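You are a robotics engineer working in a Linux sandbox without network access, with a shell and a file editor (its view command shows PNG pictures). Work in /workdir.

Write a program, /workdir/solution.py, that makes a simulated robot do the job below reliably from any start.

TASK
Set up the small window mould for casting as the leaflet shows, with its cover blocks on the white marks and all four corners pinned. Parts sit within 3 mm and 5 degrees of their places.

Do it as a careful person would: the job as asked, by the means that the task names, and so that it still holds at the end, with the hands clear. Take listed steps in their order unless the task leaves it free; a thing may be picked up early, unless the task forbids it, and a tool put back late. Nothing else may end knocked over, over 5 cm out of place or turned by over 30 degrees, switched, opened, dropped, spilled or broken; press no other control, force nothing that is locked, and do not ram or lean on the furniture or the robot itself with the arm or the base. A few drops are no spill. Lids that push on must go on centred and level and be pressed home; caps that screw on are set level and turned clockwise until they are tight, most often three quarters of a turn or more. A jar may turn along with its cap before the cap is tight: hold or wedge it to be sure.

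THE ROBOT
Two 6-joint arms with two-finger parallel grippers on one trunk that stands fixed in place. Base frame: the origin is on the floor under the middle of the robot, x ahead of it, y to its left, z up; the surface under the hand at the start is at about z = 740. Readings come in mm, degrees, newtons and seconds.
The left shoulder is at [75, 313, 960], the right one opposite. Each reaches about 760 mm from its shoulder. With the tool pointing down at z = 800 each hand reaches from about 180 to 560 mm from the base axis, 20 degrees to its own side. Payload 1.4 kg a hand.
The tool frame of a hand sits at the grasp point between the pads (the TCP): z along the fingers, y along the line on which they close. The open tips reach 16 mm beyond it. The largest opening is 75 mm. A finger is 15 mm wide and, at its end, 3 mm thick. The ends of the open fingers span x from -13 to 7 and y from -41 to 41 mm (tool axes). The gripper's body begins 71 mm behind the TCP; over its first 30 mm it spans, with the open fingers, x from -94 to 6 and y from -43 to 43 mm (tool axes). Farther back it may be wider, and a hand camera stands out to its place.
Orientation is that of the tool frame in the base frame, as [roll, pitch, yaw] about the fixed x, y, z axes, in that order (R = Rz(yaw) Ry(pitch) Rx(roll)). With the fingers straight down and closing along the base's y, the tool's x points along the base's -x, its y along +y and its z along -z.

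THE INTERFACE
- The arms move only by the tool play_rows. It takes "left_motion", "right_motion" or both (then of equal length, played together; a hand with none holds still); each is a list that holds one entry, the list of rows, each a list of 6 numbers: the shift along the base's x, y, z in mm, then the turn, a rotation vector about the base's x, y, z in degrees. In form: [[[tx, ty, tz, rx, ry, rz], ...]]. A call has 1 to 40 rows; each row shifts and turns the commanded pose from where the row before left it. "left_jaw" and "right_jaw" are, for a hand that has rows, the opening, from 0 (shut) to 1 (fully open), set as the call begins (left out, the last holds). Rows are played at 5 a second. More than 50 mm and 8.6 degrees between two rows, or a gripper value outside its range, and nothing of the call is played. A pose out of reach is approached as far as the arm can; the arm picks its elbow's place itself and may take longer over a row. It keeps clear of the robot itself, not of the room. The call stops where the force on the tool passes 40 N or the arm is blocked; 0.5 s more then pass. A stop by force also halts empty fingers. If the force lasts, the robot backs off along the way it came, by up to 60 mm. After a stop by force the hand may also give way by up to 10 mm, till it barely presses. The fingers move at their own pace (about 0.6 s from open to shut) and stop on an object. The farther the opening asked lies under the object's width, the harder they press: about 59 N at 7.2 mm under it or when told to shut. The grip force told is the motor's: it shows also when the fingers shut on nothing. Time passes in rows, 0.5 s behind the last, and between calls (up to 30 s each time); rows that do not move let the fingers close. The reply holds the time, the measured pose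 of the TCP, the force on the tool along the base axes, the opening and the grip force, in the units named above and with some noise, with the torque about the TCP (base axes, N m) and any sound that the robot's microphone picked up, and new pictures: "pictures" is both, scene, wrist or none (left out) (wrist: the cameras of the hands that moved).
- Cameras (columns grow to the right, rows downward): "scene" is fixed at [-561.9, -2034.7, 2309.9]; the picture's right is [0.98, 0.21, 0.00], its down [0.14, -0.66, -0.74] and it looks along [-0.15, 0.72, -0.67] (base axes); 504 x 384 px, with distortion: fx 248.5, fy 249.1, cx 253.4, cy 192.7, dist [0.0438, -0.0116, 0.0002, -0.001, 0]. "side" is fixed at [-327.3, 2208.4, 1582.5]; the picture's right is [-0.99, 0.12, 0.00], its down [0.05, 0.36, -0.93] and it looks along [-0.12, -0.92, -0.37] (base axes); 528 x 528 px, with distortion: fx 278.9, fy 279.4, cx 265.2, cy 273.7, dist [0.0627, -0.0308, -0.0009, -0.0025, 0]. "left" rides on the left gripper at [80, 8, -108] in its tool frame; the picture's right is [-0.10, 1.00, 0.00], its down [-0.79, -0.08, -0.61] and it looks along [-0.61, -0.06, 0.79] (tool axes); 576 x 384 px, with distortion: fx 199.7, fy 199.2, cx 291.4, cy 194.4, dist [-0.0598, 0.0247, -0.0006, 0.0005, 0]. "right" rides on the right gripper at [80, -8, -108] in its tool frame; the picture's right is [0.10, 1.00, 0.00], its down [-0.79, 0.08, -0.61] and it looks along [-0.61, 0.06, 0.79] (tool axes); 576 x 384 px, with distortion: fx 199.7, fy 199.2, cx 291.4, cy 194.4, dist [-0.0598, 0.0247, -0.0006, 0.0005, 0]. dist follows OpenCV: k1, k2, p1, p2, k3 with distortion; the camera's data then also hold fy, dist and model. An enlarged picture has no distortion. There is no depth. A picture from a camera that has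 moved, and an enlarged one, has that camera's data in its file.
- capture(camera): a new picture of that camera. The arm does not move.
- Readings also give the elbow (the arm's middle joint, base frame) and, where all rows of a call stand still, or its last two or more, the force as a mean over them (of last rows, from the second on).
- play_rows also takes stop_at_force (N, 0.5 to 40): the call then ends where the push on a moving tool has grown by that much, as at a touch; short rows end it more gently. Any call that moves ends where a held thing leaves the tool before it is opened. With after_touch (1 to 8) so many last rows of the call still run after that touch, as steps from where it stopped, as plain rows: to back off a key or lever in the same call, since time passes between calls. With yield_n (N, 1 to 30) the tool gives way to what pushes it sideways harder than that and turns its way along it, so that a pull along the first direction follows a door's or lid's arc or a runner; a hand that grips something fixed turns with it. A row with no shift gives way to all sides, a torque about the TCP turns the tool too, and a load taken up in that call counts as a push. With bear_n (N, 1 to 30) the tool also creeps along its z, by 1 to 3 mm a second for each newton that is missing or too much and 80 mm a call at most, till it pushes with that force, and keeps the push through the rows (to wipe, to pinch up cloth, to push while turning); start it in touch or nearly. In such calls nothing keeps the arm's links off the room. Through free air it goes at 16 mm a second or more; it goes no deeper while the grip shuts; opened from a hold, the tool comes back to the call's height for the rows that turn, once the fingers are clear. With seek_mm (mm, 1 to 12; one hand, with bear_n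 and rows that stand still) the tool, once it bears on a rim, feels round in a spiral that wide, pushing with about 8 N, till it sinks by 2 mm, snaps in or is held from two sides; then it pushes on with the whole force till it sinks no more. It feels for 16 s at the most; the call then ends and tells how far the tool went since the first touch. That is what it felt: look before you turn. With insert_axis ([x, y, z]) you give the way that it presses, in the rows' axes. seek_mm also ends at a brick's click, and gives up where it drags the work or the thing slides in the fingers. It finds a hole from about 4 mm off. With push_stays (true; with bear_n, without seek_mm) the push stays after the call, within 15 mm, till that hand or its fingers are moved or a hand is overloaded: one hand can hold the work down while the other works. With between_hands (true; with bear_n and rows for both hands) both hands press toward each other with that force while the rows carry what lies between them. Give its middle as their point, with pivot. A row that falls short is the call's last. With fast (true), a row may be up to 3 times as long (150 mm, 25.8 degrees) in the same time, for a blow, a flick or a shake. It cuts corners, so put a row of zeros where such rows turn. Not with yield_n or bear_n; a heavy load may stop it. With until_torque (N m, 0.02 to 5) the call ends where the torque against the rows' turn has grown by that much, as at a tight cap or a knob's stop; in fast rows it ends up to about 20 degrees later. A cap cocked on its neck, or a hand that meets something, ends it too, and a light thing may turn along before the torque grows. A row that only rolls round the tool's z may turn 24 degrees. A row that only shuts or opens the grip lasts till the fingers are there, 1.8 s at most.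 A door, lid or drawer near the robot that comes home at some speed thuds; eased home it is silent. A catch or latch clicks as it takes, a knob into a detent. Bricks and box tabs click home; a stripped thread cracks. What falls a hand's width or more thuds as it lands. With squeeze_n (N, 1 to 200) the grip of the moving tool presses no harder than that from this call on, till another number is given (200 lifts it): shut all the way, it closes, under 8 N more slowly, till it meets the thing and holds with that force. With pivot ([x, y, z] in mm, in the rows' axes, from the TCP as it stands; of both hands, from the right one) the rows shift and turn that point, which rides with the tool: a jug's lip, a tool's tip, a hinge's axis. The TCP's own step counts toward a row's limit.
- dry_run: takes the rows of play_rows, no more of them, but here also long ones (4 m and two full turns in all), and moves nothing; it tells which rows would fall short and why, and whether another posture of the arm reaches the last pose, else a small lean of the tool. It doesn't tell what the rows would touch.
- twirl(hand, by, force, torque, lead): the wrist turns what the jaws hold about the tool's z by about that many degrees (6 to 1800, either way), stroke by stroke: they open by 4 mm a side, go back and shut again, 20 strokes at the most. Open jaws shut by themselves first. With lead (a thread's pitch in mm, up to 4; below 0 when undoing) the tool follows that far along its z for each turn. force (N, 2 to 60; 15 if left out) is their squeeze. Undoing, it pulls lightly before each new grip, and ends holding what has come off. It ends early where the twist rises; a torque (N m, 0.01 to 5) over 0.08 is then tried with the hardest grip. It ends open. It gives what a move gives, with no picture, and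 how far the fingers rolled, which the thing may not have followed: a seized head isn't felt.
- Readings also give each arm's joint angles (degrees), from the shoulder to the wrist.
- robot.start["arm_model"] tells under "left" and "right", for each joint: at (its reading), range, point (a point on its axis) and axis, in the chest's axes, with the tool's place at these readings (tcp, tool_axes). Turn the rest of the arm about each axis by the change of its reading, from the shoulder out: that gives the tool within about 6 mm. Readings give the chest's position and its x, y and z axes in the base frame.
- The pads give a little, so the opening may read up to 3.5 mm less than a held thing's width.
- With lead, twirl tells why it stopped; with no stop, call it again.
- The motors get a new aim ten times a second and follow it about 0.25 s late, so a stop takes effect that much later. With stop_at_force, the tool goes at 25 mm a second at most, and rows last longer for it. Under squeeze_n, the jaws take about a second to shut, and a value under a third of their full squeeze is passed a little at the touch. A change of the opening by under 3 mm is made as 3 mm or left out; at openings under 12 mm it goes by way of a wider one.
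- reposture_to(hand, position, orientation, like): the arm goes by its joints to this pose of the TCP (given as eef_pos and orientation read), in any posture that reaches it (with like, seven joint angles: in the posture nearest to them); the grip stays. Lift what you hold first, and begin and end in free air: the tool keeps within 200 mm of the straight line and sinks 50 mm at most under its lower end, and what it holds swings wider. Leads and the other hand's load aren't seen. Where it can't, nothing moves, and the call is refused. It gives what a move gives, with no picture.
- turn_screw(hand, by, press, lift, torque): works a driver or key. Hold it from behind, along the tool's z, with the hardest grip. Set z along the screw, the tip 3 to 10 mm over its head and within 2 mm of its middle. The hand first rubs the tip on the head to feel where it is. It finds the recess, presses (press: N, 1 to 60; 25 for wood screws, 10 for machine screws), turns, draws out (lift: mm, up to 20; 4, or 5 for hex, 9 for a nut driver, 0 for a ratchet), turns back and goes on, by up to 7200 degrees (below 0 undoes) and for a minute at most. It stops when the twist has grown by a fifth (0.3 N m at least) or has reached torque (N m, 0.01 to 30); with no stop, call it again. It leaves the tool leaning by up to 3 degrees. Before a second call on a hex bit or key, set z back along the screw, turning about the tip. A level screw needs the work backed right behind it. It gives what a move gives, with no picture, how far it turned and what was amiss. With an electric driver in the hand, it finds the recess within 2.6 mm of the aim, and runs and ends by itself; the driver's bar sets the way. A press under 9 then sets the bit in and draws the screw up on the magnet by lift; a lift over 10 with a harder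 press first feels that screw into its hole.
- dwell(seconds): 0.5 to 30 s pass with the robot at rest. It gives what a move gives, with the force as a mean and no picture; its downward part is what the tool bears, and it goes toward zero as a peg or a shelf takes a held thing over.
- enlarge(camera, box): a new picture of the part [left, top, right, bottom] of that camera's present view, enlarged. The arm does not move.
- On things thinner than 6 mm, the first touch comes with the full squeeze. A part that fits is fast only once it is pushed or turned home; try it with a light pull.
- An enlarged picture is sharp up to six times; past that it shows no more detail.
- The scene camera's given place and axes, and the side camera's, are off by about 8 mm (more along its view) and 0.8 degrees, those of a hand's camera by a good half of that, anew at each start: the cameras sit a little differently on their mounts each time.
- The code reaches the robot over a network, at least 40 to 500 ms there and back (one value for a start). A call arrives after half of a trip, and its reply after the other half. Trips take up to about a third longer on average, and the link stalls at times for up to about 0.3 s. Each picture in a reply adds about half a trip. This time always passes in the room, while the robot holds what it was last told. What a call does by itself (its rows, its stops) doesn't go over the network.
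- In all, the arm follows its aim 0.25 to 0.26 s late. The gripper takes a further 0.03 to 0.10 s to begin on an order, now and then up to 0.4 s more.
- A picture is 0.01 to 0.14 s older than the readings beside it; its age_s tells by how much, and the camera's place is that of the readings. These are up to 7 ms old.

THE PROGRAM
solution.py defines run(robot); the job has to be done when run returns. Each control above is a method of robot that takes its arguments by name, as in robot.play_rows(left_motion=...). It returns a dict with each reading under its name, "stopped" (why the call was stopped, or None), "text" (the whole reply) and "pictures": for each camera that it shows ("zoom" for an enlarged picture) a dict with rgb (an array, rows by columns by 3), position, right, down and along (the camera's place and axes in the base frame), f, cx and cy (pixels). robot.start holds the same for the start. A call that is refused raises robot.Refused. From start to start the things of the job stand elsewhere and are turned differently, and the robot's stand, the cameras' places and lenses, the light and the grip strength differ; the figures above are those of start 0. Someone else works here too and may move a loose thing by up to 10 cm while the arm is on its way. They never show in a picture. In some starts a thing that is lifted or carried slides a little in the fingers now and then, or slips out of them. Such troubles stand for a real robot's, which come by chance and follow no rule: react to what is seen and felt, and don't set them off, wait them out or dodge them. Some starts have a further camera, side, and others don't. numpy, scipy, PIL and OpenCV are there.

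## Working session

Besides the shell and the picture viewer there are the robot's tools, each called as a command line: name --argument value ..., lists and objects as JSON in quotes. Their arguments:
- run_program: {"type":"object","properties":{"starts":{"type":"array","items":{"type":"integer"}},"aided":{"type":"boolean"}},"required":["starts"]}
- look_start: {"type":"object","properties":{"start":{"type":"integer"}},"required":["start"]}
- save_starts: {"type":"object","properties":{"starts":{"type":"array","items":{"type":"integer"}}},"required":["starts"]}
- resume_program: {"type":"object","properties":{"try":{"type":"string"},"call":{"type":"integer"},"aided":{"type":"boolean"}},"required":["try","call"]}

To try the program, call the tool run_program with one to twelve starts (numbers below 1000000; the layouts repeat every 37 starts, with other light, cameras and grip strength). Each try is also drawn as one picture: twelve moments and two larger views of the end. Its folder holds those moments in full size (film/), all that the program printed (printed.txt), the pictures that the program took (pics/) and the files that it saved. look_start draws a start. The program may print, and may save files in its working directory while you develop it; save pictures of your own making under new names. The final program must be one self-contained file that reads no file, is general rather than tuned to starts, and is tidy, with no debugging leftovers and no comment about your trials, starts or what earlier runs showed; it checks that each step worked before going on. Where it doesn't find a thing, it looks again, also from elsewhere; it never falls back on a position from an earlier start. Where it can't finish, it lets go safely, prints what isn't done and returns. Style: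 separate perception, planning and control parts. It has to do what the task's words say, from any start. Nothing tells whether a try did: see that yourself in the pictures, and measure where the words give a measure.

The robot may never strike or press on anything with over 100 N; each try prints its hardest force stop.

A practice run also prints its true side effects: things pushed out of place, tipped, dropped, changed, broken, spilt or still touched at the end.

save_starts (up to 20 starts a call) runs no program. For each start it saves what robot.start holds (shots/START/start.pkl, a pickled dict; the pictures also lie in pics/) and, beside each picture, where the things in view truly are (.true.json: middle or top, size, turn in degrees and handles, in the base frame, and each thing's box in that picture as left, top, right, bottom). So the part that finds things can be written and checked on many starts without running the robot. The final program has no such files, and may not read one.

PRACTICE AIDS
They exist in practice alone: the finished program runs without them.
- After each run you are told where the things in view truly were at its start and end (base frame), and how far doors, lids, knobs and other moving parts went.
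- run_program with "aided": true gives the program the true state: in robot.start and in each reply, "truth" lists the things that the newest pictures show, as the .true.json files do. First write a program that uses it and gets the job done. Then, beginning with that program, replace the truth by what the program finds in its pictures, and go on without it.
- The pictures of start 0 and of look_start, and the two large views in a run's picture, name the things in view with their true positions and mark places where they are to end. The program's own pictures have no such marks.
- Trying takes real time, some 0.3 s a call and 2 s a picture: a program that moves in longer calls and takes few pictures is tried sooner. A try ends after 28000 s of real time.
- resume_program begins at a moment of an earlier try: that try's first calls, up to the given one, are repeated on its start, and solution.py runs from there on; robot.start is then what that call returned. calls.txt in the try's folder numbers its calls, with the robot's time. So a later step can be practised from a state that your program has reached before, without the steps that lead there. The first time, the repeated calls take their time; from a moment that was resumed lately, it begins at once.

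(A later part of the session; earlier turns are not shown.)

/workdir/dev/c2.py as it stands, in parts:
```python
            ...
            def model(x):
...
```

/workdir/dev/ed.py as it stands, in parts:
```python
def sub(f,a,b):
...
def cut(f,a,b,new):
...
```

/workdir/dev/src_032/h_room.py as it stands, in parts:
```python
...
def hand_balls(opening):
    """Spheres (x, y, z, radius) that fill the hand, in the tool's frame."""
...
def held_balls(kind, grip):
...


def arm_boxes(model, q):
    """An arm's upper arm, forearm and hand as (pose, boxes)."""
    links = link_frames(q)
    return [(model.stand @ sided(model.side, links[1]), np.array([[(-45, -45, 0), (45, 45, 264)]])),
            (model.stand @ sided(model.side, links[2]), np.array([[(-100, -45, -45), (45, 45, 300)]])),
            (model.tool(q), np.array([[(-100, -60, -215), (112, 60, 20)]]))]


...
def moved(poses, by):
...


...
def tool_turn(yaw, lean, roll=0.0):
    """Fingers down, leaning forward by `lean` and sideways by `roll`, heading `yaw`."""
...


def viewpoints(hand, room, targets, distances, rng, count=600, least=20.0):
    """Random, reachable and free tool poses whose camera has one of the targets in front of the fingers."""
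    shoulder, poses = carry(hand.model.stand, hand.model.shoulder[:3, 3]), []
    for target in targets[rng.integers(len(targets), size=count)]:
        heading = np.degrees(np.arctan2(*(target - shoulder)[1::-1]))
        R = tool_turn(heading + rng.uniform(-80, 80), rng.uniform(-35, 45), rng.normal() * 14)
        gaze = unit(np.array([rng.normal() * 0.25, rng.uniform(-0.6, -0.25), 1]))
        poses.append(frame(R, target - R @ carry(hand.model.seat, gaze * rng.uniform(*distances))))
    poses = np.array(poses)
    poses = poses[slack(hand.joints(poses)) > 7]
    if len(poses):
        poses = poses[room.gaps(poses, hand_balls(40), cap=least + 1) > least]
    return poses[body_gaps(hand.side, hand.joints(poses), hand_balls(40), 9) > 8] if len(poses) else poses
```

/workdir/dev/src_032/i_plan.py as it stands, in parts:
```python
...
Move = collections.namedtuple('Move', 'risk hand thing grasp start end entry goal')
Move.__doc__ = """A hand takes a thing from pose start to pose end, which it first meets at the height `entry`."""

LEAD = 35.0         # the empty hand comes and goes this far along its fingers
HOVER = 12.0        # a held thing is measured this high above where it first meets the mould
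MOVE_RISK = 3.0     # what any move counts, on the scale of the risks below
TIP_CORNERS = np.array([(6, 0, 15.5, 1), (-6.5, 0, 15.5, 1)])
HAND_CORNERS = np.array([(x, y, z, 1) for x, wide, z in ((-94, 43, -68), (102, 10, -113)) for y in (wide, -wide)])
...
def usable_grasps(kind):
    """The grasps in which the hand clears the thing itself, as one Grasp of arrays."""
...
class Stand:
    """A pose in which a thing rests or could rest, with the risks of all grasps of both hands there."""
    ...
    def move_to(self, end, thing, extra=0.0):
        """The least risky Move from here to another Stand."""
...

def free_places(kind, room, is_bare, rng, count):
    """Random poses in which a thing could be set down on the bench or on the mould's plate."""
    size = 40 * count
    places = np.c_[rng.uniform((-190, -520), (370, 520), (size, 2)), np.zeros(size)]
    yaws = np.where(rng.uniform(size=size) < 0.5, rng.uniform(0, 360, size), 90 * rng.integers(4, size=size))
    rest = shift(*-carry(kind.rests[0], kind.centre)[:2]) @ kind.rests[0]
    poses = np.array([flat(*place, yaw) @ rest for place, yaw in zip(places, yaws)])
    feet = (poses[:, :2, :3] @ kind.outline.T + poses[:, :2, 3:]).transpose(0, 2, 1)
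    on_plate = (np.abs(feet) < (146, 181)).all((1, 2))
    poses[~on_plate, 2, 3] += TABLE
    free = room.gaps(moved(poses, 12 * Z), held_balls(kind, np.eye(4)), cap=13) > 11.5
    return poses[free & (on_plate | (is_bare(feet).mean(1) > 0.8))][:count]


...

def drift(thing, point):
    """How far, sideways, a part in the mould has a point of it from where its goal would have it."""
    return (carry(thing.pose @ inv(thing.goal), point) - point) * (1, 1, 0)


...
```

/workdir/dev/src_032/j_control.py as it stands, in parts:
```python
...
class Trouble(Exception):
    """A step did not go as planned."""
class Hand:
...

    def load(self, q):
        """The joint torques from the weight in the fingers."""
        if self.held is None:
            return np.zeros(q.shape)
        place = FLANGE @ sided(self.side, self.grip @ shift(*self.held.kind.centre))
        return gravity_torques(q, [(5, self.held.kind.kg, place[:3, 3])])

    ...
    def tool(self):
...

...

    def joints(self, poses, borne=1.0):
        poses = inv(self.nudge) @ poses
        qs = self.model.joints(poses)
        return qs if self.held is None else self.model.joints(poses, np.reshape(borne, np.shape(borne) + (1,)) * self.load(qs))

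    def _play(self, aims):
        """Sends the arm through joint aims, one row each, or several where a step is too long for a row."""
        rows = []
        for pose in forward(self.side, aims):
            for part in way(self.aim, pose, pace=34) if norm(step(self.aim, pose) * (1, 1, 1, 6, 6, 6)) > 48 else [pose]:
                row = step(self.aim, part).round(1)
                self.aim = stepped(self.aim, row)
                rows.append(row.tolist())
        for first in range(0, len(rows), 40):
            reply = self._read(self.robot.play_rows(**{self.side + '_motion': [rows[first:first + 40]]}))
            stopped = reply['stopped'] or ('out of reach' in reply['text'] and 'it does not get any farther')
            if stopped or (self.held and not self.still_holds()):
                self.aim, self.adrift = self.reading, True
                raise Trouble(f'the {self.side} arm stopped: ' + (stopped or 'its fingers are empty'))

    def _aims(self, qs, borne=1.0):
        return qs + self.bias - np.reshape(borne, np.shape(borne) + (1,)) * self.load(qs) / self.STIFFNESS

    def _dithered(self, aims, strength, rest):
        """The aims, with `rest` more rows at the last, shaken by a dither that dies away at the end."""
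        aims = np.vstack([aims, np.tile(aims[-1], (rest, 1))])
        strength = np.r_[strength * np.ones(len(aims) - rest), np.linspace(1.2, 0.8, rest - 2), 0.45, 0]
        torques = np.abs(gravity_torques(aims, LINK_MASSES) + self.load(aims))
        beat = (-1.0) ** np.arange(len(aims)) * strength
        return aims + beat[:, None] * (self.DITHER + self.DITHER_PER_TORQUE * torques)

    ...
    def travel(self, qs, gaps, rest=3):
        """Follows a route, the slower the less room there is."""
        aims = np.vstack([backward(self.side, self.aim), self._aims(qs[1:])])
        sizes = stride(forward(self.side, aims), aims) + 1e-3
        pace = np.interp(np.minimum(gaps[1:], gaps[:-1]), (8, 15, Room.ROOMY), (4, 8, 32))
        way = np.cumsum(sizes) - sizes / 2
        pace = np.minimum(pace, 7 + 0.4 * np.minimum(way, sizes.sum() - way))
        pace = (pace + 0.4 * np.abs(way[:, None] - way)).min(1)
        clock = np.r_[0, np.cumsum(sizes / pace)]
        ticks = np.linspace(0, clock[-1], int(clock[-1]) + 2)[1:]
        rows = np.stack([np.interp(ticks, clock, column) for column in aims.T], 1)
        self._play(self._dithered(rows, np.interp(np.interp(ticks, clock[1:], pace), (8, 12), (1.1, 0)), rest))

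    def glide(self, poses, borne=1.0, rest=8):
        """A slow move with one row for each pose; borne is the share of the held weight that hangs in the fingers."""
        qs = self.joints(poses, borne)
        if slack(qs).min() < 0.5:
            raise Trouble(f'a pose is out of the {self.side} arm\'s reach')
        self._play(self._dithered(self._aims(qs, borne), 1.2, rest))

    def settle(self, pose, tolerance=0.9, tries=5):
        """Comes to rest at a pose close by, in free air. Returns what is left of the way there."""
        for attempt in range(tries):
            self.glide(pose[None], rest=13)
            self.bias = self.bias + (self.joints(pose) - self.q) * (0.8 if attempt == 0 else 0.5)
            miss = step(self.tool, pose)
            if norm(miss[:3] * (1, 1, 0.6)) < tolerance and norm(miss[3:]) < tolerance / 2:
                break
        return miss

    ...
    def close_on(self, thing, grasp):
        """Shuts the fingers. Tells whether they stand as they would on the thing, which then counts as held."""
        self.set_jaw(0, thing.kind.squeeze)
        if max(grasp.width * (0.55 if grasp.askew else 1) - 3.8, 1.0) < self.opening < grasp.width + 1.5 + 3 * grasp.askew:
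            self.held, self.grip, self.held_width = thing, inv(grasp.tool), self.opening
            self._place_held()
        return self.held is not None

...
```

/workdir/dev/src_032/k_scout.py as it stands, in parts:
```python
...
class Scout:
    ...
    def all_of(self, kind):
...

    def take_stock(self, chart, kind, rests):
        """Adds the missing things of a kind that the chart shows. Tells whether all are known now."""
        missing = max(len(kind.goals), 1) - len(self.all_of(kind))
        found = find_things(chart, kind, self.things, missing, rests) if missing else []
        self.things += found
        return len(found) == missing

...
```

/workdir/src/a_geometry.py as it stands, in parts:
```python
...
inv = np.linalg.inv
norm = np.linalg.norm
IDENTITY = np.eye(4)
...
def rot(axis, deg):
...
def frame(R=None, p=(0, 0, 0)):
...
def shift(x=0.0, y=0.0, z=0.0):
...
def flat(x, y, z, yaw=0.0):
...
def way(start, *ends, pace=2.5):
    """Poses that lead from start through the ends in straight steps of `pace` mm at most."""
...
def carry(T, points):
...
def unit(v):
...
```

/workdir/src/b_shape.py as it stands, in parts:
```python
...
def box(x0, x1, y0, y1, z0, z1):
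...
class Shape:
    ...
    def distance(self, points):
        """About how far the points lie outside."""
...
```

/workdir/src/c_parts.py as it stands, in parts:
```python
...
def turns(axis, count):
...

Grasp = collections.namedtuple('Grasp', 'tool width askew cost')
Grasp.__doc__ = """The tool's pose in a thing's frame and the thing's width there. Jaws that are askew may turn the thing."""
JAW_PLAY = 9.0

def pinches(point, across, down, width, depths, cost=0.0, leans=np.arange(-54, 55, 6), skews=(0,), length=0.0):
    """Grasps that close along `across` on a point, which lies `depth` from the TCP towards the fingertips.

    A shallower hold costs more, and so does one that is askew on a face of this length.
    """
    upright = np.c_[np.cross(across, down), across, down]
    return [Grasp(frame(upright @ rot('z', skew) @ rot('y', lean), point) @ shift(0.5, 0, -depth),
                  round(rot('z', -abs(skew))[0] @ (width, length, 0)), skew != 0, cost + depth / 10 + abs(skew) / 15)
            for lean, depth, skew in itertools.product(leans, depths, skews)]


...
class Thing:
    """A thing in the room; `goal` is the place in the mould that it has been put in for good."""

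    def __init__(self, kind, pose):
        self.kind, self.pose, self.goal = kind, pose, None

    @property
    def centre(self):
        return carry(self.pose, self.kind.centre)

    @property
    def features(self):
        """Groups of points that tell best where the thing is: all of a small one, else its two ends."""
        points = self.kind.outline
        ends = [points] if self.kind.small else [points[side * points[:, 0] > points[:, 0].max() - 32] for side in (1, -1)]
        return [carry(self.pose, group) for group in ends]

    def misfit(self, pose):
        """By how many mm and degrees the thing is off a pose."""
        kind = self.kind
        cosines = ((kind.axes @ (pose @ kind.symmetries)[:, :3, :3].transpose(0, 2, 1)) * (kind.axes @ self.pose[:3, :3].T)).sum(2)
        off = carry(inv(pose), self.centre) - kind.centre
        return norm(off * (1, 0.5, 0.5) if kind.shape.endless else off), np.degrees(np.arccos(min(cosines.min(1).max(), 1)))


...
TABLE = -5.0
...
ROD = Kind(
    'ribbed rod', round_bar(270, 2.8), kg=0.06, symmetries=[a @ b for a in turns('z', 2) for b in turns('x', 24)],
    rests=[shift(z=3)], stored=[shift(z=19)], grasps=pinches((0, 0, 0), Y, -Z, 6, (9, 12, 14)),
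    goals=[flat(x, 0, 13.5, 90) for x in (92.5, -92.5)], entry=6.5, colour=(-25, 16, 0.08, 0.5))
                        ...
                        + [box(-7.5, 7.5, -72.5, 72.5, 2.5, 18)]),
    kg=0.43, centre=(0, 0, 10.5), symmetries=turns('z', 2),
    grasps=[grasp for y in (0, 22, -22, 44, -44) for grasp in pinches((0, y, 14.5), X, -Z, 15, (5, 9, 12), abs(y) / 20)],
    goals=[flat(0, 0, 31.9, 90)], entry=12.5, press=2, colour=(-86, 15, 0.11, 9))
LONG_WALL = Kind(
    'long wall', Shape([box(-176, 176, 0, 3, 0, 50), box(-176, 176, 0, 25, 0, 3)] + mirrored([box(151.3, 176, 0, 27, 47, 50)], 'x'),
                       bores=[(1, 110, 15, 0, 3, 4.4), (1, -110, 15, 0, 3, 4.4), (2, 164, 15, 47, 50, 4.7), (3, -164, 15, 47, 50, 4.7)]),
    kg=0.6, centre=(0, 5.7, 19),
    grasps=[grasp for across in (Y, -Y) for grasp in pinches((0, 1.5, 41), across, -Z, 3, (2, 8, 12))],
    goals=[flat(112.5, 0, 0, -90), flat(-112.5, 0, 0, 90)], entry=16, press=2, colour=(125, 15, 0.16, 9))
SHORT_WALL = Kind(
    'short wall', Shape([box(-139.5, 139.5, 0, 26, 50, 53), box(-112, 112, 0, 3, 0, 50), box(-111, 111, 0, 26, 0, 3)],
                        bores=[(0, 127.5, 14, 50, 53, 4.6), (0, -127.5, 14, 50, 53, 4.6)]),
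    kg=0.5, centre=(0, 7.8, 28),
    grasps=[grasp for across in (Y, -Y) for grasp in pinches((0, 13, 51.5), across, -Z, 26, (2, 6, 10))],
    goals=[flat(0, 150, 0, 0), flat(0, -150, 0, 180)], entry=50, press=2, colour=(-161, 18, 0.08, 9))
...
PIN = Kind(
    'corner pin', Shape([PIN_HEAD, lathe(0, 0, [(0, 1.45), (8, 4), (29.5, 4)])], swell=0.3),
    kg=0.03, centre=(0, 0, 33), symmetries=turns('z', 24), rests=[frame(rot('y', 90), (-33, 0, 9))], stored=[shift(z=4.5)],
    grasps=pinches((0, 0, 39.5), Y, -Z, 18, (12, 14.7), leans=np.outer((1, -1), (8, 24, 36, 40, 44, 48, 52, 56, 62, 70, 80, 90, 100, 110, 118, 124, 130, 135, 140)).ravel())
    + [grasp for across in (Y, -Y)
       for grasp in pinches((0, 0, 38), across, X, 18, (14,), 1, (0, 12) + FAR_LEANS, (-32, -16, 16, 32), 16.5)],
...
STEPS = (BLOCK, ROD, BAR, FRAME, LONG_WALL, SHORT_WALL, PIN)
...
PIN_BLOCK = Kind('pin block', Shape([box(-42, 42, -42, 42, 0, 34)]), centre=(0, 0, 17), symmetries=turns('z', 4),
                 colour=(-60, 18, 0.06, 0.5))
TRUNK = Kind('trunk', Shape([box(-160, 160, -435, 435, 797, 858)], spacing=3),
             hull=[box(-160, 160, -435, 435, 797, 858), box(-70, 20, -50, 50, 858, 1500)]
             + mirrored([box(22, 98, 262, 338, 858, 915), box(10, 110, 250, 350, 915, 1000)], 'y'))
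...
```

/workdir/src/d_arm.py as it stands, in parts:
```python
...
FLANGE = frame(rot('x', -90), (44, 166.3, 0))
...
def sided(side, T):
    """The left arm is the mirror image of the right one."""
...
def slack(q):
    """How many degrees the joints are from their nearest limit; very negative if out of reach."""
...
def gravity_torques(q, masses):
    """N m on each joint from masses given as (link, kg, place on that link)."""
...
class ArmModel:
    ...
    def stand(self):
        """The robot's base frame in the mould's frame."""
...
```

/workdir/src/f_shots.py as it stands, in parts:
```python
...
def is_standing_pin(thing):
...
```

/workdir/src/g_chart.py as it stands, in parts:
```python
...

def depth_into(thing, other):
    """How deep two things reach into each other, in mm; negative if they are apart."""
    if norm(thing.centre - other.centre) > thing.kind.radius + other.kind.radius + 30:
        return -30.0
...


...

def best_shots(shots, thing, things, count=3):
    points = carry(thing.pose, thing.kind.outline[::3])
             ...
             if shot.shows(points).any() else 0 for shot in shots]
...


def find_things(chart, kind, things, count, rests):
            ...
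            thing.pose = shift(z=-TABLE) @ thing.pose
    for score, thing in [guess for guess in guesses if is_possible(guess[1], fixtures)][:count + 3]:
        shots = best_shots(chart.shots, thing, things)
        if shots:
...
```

View /workdir/pics/mont.png

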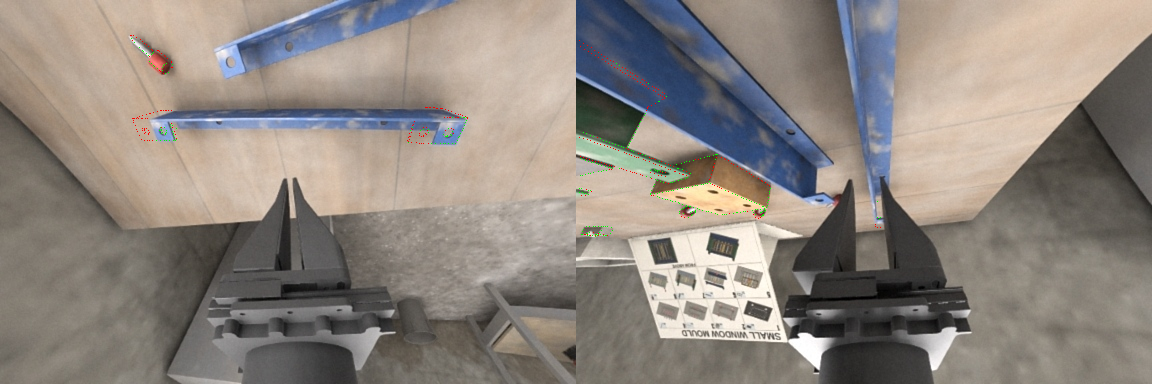

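```bash
cd /workdir && cp -r src dev/src_033 && cat > dev/ee.py <<'E'
from ed import *
# ---- parts
sub('c_parts.py','''Grasp = collections.namedtuple('Grasp', 'tool width askew cost')
Grasp.__doc__ = """The tool's pose in a thing's frame and the thing's width there. Jaws that are askew may turn the thing."""''',
'''Grasp = collections.namedtuple('Grasp', 'tool width rough cost')
Grasp.__doc__ = """The tool's pose in a thing's frame and the thing's width there. A rough grasp may turn the thing in the jaws."""''')
sub('c_parts.py','skews=(0,), length=0.0):','skews=(0,), length=0.0, rough=False):')
sub('c_parts.py','skew != 0, cost','rough or skew != 0, cost')
sub('c_parts.py','''(5, 9, 12), abs(y) / 20)],''','''(5, 9, 12), abs(y) / 20)]
    + [grasp for x in (-22, 22) for grasp in pinches((x, 71, 11), Y, -Z, 3, (7,), 3, rough=True)],''')
sub('c_parts.py','''    kg=0.43, centre=(0, 0, 10.5),''','''    kg=0.43, centre=(0, 0, 10.5),''')
sub('c_parts.py','''    """A thing in the room; `goal` is the place in the mould that it has been put in for good."""

    def __init__(self, kind, pose):
        self.kind, self.pose, self.goal = kind, pose, None
''','''    """A thing in the room; `goal` is the place in the mould that it is in, `bound_for` one that it is on its way to."""

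    def __init__(self, kind, pose):
        self.kind, self.pose, self.goal, self.bound_for = kind, pose, None, None
''')
sub('c_parts.py','''        return norm(off * (1, 0.5, 0.5) if kind.shape.endless else off), np.degrees''','''        return norm(off * (1, 0.5 if kind.shape.endless else 1, 0.6)), np.degrees''')
# ---- chart
cut('g_chart.py','def depth_into(','def best_shots(','''def distances(thing, other):
    """How far the points along each thing's edges are from the other thing; negative if inside."""
    if norm(thing.centre - other.centre) > thing.kind.radius + other.kind.radius + 30:
        return np.array([30.0])
    return np.concatenate([b.kind.shape.distance(carry(inv(b.pose) @ a.pose, a.kind.outline)) for a, b in ((thing, other), (other, thing))])


def is_possible(thing, things):
    """Whether the thing can be where it seems to be, beside the things that are known."""
    x, y, _ = thing.centre
    if not (-215 < x < 430 and abs(y) < 655):
        return False
    if is_standing_pin(thing) and not any(t.kind is PIN_BLOCK and norm((t.centre - thing.centre)[:2]) < 45 for t in things):
        return False
    for other in things:
        if other.kind is TRUNK or (other.kind is PIN_BLOCK and is_standing_pin(thing)):
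            continue
        apart = distances(thing, other)
        if other.kind is thing.kind and (norm((other.centre - thing.centre)[:2]) < 11 or np.mean(apart < 2) > 0.35):
            return False
        if apart.min() < (-1.2 if other.kind in (LONG_WALL, SHORT_WALL, ROD) else -3.5):
            return False
    return True


''')
sub('g_chart.py',"if is_possible(guess[1], fixtures)][:count + 3]:","if is_possible(guess[1], fixtures)][:count + 4]:")
# ---- room
sub('h_room.py',"""np.array([[(-45, -45, 0), (45, 45, 264)]])""","""np.array([[(-55, -55, 0), (55, 55, 264)]])""")
sub('h_room.py',"""np.array([[(-100, -45, -45), (45, 45, 300)]])""","""np.array([[(-115, -60, -60), (60, 60, 315)]])""")
sub('h_room.py',"""np.array([[(-100, -60, -215), (112, 60, 20)]])""","""np.array([[(-115, -75, -230), (127, 75, 35)]])""")
# ---- hand
cut('j_control.py','    def load(self, q):','    @property\n    def tool(self)','''    @property
    def weight(self):
        return 9.81 * self.held.kind.kg if self.held else 0.0

    def load(self, q, push=0.0):
        """The joint torques from what is held, while it or else the fingertips bear down on something with `push` N."""
        force = self.weight - np.asarray(push, float)[..., None]
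        if not force.any():
            return np.zeros(q.shape)
        place = FLANGE @ sided(self.side, self.grip @ shift(*self.held.kind.centre) if self.held else shift(z=15))
        return force * gravity_torques(q, [(5, 1 / 9.81, place[:3, 3])])

    def tools(self, q, push=0.0):
        """Tool poses for joint readings; nudge is what the last picture added to the arm's model."""
        return self.nudge @ self.model.tool(q, self.load(q, push))

''')
cut('j_control.py','    def joints(self, poses, borne','    def _play(','''    def joints(self, poses, push=0.0):
        poses = inv(self.nudge) @ poses
        qs = self.model.joints(poses)
        load = self.load(qs, push)
        return self.model.joints(poses, load) if load.any() else qs

''')
cut('j_control.py','    def _aims(self','    def _dithered(','''    def _aims(self, qs, push=0.0):
        return qs + self.bias - self.load(qs, push) / self.STIFFNESS

''')
sub('j_control.py',"(4, 8, 32))","(4, 8, 22 if self.held else 32))")
cut('j_control.py','    def glide(','    def settle(','''    def glide(self, poses, push=0.0, rest=8, dither=1.2):
        """A slow move with one row for each pose."""
        qs = self.joints(poses, push)
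        if slack(qs).min() < 0.5:
            raise Trouble(f'a pose is out of the {self.side} arm\\'s reach')
        self._play(self._dithered(self._aims(qs, push), dither, rest))

''')
sub('j_control.py',"(0.55 if grasp.askew else 1) - 3.8, 1.0) < self.opening < grasp.width + 1.5 + 3 * grasp.askew","(0.55 if grasp.rough else 1) - 3.8, 1.0) < self.opening < grasp.width + 1.5 + 3 * grasp.rough")
E
PYTHONPATH=dev python dev/ee.py && grep -n "askew\|depth_into\|borne" src/*.py dev/hooks.py dev/p1.py dev/s.py | cut -c1-140
```

```text
src/c_parts.py:19:    A shallower hold costs more, and so does one that is askew on a face of this length.
src/i_plan.py:61:            self.risks[:, usable_grasps(kind).askew] = np.inf
src/i_plan.py:107:        if depth_into(thing, Thing(kind, goal)) > -8:
src/l_job.py:78:            if careful and not move.grasp.askew:
src/l_job.py:116:            cov = self.sight(self.look(hand, thing.features), thing, cov, rival_poses(thing, turned=move.grasp.askew))
dev/hooks.py:63:    print(f'MOVE {SPY[0].n} {m.thing.kind.name} {m.hand.side} risk{m.risk:.1f} {f(m.start)} -> {f(m.end)} '+('goal' if m.goa
dev/p1.py:26:            line+=f' {m.hand.side[0]}{m.risk:.1f}({lean(m.start):.0f},{lean(m.end):.0f})'+('*' if m.grasp.askew else '')+('' if
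dev/s.py:10:            m=re.match(r'MOVE (\d+) (\w+) (\w+) (\w)\w+ risk(\S+) (\[.*?\]) lean(\d+) -> (\[.*?\]) lean(\d+) (\w+).*askew(\d)',l
```

```bash
cd /workdir && grep -h "^STOP\|^SOUND" runs/0[23]*/log.txt | sed 's/^\(STOP\|SOUND\) [0-9]* //' | sed 's/[0-9.]\+/N/g' | sort | uniq -c | sort -rn | cut -c1-200 | head; grep -h -B3 -A4 "^STOP" runs/032_start4/log.txt | cut -c1-160 | head -12
```

```text
      4 stopped in row N (left hand): the held thing left the tool; the commanded pose is now the measured one
      1 t: N
      1 stopped in row N (right hand): the held thing left the tool; the commanded pose is now the measured one
      measure n404 sup0.87 sc2 d[ 0.3 -1.1  0.1  0.2 -0.1 -0.7] sig[0.9 0.9 0.3] cam[-0.3 -0.1 -0.9] err[ 0.2 -0.8  0. ] yaw-0 tilt0
    settle 148 x2 [-0.8 -0.8 -3.  -0.1  0.4 -0.1]
  picked 151 opening 2.9
STOP 152 stopped in row 6 (left hand): the held thing left the tool; the commanded pose is now the measured one
the left arm stopped: stopped in row 6 (left hand): the held thing left the tool; the commanded pose is now the measured one
RECOVER 152 [('long wall', True, 0.0), (None, False, 4.3)]
a long wall is not where it was
    look 156 l fix[-0.5  0.1  0.4 -0.1  0.3 -0.1]
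--
    look 182 l fix[ 1.3  0.1 -1.1 -0.4  0.   0.2]
      measure n239 sup0.74 sc0 d[-0.2  3.  -0.2 -0.2  0.2 -0.4] sig[1.  0.8 0.3] cam[0.  0.2 1. ] err[ 1.2 -9.6 11.8] yaw-0 tilt90
    settle 183 x1 [-1.   0.2 -0.9  0.1  0.1  0. ]
```

```bash
cd /workdir && cat > dev/ee.py <<'E'
from ed import *
sub('i_plan.py','usable_grasps(kind).askew','usable_grasps(kind).rough')
sub('i_plan.py','''Move.__doc__ = """A hand takes a thing from pose start to pose end, which it first meets at the height `entry`."""''',
'''Move.__doc__ = """A hand takes a thing from pose start to pose end, which it first meets at the height `entry`.

With a grasp of no width, the shut fingertips press on the thing and drag it there.
"""''')
cut('i_plan.py','def free_places(','def drift(','''def free_places(kind, rest, room, is_bare, rng, count):
    """Random poses in which a thing could be set down to rest so, on the bench or on the mould's plate."""
    size = 40 * count
    places = np.c_[rng.uniform((-190, -520), (370, 520), (size, 2)), np.zeros(size)]
    yaws = np.where(rng.uniform(size=size) < 0.5, rng.uniform(0, 360, size), 90 * rng.integers(4, size=size))
    rest = shift(*-carry(rest, kind.centre)[:2]) @ rest
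    poses = np.array([flat(*place, yaw) @ rest for place, yaw in zip(places, yaws)])
    feet = (poses[:, :2, :3] @ kind.outline.T + poses[:, :2, 3:]).transpose(0, 2, 1)
    on_plate = (np.abs(feet) < (146, 181)).all((1, 2))
    poses[~on_plate, 2, 3] += TABLE
    free = room.gaps(moved(poses, 12 * Z), held_balls(kind, IDENTITY), cap=13) > 11.5
    return poses[free & (on_plate | (is_bare(feet).mean(1) > 0.8))][:count]


def entry_of(thing):
    """How far a thing has to rise to come clear of what it rests in."""
    if is_standing_pin(thing):
        return PIN.entry
    in_mould = any(norm(thing.centre - carry(goal, thing.kind.centre)) < 20 for goal in thing.kind.goals)
    return thing.kind.entry if in_mould else 6.0


def obstacle_over(thing, others, lowest):
    """One of the others that the thing would meet on rising straight up, from `lowest` mm above its pose on."""
    for rise, other in itertools.product(np.arange(lowest, entry_of(thing) + HOVER, 6), others):
        if other is not thing and other.centre[2] > thing.centre[2] + lowest - 25 * (lowest == 0):
            if distances(Thing(thing.kind, shift(z=rise) @ thing.pose), other).min() < 0.5:
                return other
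    return None


def by_way_of(spots, thing, start, end, rooms, extra, chosen, direct=True):
    """The first Move on the safest way from Stand to Stand, on which the thing may be set down at spots and taken anew.

    Spots are rated hopefully until they come to lie on the best way. Returns None if there is no way.
    """
    stands = [Stand(dict.fromkeys(rooms), thing.kind, *spot, chosen=chosen) for spot in spots] + [end]
    risks, cost = np.array([stand.risks for stand in stands]), MOVE_RISK + usable_grasps(thing.kind).cost
    toll = np.array([norm(pose[:2, 3]) / 400 + (entry == 0) for pose, entry in spots])
    unchecked, last = np.r_[np.ones(len(spots), bool), False], len(spots)
    for count in range(200):
        left = np.r_[np.full(last, np.inf), 0]
        for _ in range(4):
            onward = (risks + left[:, None, None]).min(0) + cost
            left[:-1] = (risks[:-1] + onward).min((1, 2)) + toll + unchecked[:-1] * count / 8
        totals = (start.risks + extra + cost + risks).min((1, 2)) + left
        chain = [np.argmin(totals if direct else totals[:-1])]
        if not np.isfinite(totals[chain[0]]):
            return None
        while chain[-1] != last:
            chain.append(np.argmin((risks[chain[-1]] + cost + risks).min((1, 2)) + left))
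        if not unchecked[chain].any():
            return start.move_to(stands[chain[0]], thing, extra)._replace(risk=totals[chain[0]])
        for k in (k for k in chain if unchecked[k]):
            stands[k] = Stand(rooms, thing.kind, *spots[k], chosen=chosen)
            risks[k], unchecked[k] = stands[k].risks, False
    return None


def fingertip_on(point, turns):
    """Tool poses, one for each turn, in which the lowest edge of the shut fingertips lies on a point."""
    corners = box(-6.5, 6, -3, 3, 16, 16)[::2] @ turns.transpose(0, 2, 1)
    weights = np.exp(-corners[..., 2:] / 0.7 + corners[..., 2:].min(1, keepdims=True) / 0.7)
    return np.array([frame(R, point - tip) for R, tip in zip(turns, (weights * corners).sum(1) / weights.sum(1))])


def plan_drag(thing, rooms):
    """The Move that drags a small thing to where it is the easiest to grasp, or None."""
    kind, best = thing.kind, None
    top = np.r_[carry(thing.pose, kind.middle)[:2], carry(thing.pose, kind.painted.corners)[:, 2].max()]
    ends = []
    for heading, length in itertools.product(range(0, 360, 20), (30, 55, 85)):
        by = rot('z', heading) @ X * length
        path = np.array([shift(*by * share) @ thing.pose for share in np.linspace(0, 1, 9)])
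        gaps = next(iter(rooms.values())).gaps(path, held_balls(kind, IDENTITY), cap=8, floor=False)
        if gaps.min() > gaps[0] - 1 and gaps[-1] > 7 and is_possible(Thing(kind, path[-1]), ()):
            ends.append((by, (Stand(rooms, kind, path[-1], 6.0).risks + usable_grasps(kind).cost).min() + length / 60))
    for hand, (by, later) in itertools.product(rooms, sorted(ends, key=lambda end: end[1])[:8]):
        heading = np.degrees(np.arctan2(*(top - hand.model.shoulder_place)[1::-1]))
        tools = fingertip_on(top - 2 * unit(by), np.array([
            tool_turn(heading + yaw, lean) @ rot('z', spin)
            for yaw in (-24, -12, 0, 12, 24) for lean in (0, 20, 40, 50, 57, 63, 68) for spin in (-90, 0, 90)]))
        tools = tools[slack(hand.model.joints(tools)) > 2]
        if len(tools):
            stations = [moved(tools, offset) for offset in (20 * Z, 0 * Z, by / 2, by)]
            spare = np.min([slack(hand.model.joints(poses)) for poses in stations], axis=0)
            gaps = np.min([rooms[hand].gaps(poses, hand_balls(0), cap=12) for poses in stations], axis=0)
            risks = np.where((spare > 2) & (gaps > 2), 3 * np.exp(-np.abs(spare) / 4) + 4 * np.exp(-np.abs(gaps) / 3), np.inf)
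            risks += DRAG_RISK + later + 1 + tools[:, 2, 2]
            if risks.min() < (best.risk if best else np.inf):
                grasp = Grasp(inv(thing.pose) @ tools[risks.argmin()], 0, True, 0.0)
                best = Move(risks.min(), hand, thing, grasp, thing.pose, shift(*by) @ thing.pose, 0.0, None)
    return best


def safest(moves):
    return min((move for move in moves if move and np.isfinite(move.risk)), key=lambda move: move.risk, default=None)


class Planner:
    """Chooses the next Move in the room that a Scout keeps. Grasps like those that have failed count as riskier."""

    def __init__(self, scout):
        self.scout, self.dislike = scout, {kind: np.zeros((2, len(usable_grasps(kind).cost))) for kind in STEPS}

    def shun(self, move):
        alike = norm(usable_grasps(move.thing.kind).tool[:, :3, :3] - move.grasp.tool[:3, :3], axis=(1, 2)) < 0.3
        self.dislike[move.thing.kind][self.scout.hands.index(move.hand)] += 0.3 + 1.2 * alike

    def rooms(self, thing):
        return {hand: self.scout.room(hand, thing, parked=True) for hand in self.scout.hands}

    def next_move(self, kind, only=None):
        """A Move towards filling the goals of a kind, or None. What is in the way is taken away first."""
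        goals, loose = self.scout.open_goals(kind), [t for t in self.scout.all_of(kind) if t.goal is None]
        others = [t for t in self.scout.things if t.kind in STEPS and (t.goal is None or STEPS.index(t.kind) > STEPS.index(kind))]
        blocking = [t for t in (obstacle_over(Thing(kind, goal), others, 0) for goal in goals) if t]
        due = [t for t in loose if t is only] or blocking or [t for t in loose if any(t.bound_for is goal for goal in goals)]
        thing = due[0] if due else min(loose, key=lambda t: obstacle_over(t, others, 3) is not None)
        for _ in range(3):
            cover = obstacle_over(thing, others, 3)
            thing, due = (cover, [cover]) if cover else (thing, due)
        if thing.kind is not kind:
            return self.roundabout(thing, thing.goal if thing.goal is not None else thing.kind.goals[0], direct=False)
        free = [goal for goal in goals if obstacle_over(Thing(kind, goal), [t for t in others if t is not thing], 0) is None]
        if not free:
            return self.roundabout(thing, goals[0], direct=False)
        return (due and self.towards([thing], [goal for goal in free if goal is thing.bound_for])
                or due and self.towards([thing], free)
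                or self.towards([t for t in loose if obstacle_over(t, others, 3) is None], free))

    def towards(self, things, goals):
        """The next Move that one of the things makes towards one of the goals: the hardest goal first, if all can be filled."""
        options = []
        for thing in things:
            kind, rooms = thing.kind, self.rooms(thing)
            start = Stand(rooms, kind, thing.pose, entry_of(thing))
            ends = [Stand(rooms, kind, goal, kind.entry, goal) for goal in goals]
            options.append([(start.move_to(end, thing, self.dislike[kind]), (start.risks + usable_grasps(kind).cost).min()) for end in ends])
        direct = [min(column, key=lambda option: (min(option[0].risk, 2 * MOVE_RISK + 2), option[1]))[0] for column in zip(*options)]
        for move in sorted(direct, key=lambda move: move.risk * (1 if len(things) < len(goals) else -1)):
            move.thing.bound_for, best = move.goal, move
            if move.risk > 2 * MOVE_RISK + 2:
                best = safest([move, self.roundabout(move.thing, move.goal)])
            if best:
                return best
            move.thing.bound_for = None
        return None

    def roundabout(self, thing, goal, direct=True):
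        """The first Move on a way to the goal that leads over other places, or None."""
        kind, rooms, extra = thing.kind, self.rooms(thing), self.dislike[thing.kind]
        start, end = Stand(rooms, kind, thing.pose, entry_of(thing)), Stand(rooms, kind, goal, kind.entry, goal)
        room, best = next(iter(rooms.values())), None
        if np.isfinite(start.risks.min() + end.risks.min()):
            spots = [(other, kind.entry) for other in self.scout.open_goals(kind) if other is not goal and kind.shape.endless and direct]
            for rests, chosen in ((kind.rests[:1], np.isfinite(start.risks) | np.isfinite(end.risks)), (kind.rests, (True, True))):
                places = [pose for rest in rests for pose in free_places(kind, rest, room, self.scout.is_bare, self.scout.rng, 500 // len(rests))]
                spots += [(pose, 0.0) for pose in places if direct or (np.abs(pose[:2, 3]) > (150, 185)).any()]
                best = best or by_way_of(spots, thing, start, end, rooms, extra, chosen, direct)
                if best:
                    break
        if kind.small and not is_standing_pin(thing) and (best is None or best.risk > DRAG_RISK + 4):
            best = safest([best, plan_drag(thing, rooms)])
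        return best


''')
sub('i_plan.py','''TIP_CORNERS =''','''DRAG_RISK = 12.0
TIP_CORNERS =''')
sub('d_arm.py','''    @property
    def seat(self):''','''    @property
    def shoulder_place(self):
        return carry(self.stand, self.shoulder[:3, 3])

    @property
    def seat(self):''')
sub('h_room.py',"shoulder, poses = carry(hand.model.stand, hand.model.shoulder[:3, 3]), []","shoulder, poses = hand.model.shoulder_place, []")
sub('k_scout.py','''    def take_stock(''','''    def open_goals(self, kind):
        return [goal for goal in kind.goals if not any(thing.goal is goal for thing in self.things)]

    def take_stock(''')
E
PYTHONPATH=dev python dev/ee.py
```

```text
(no output)
```

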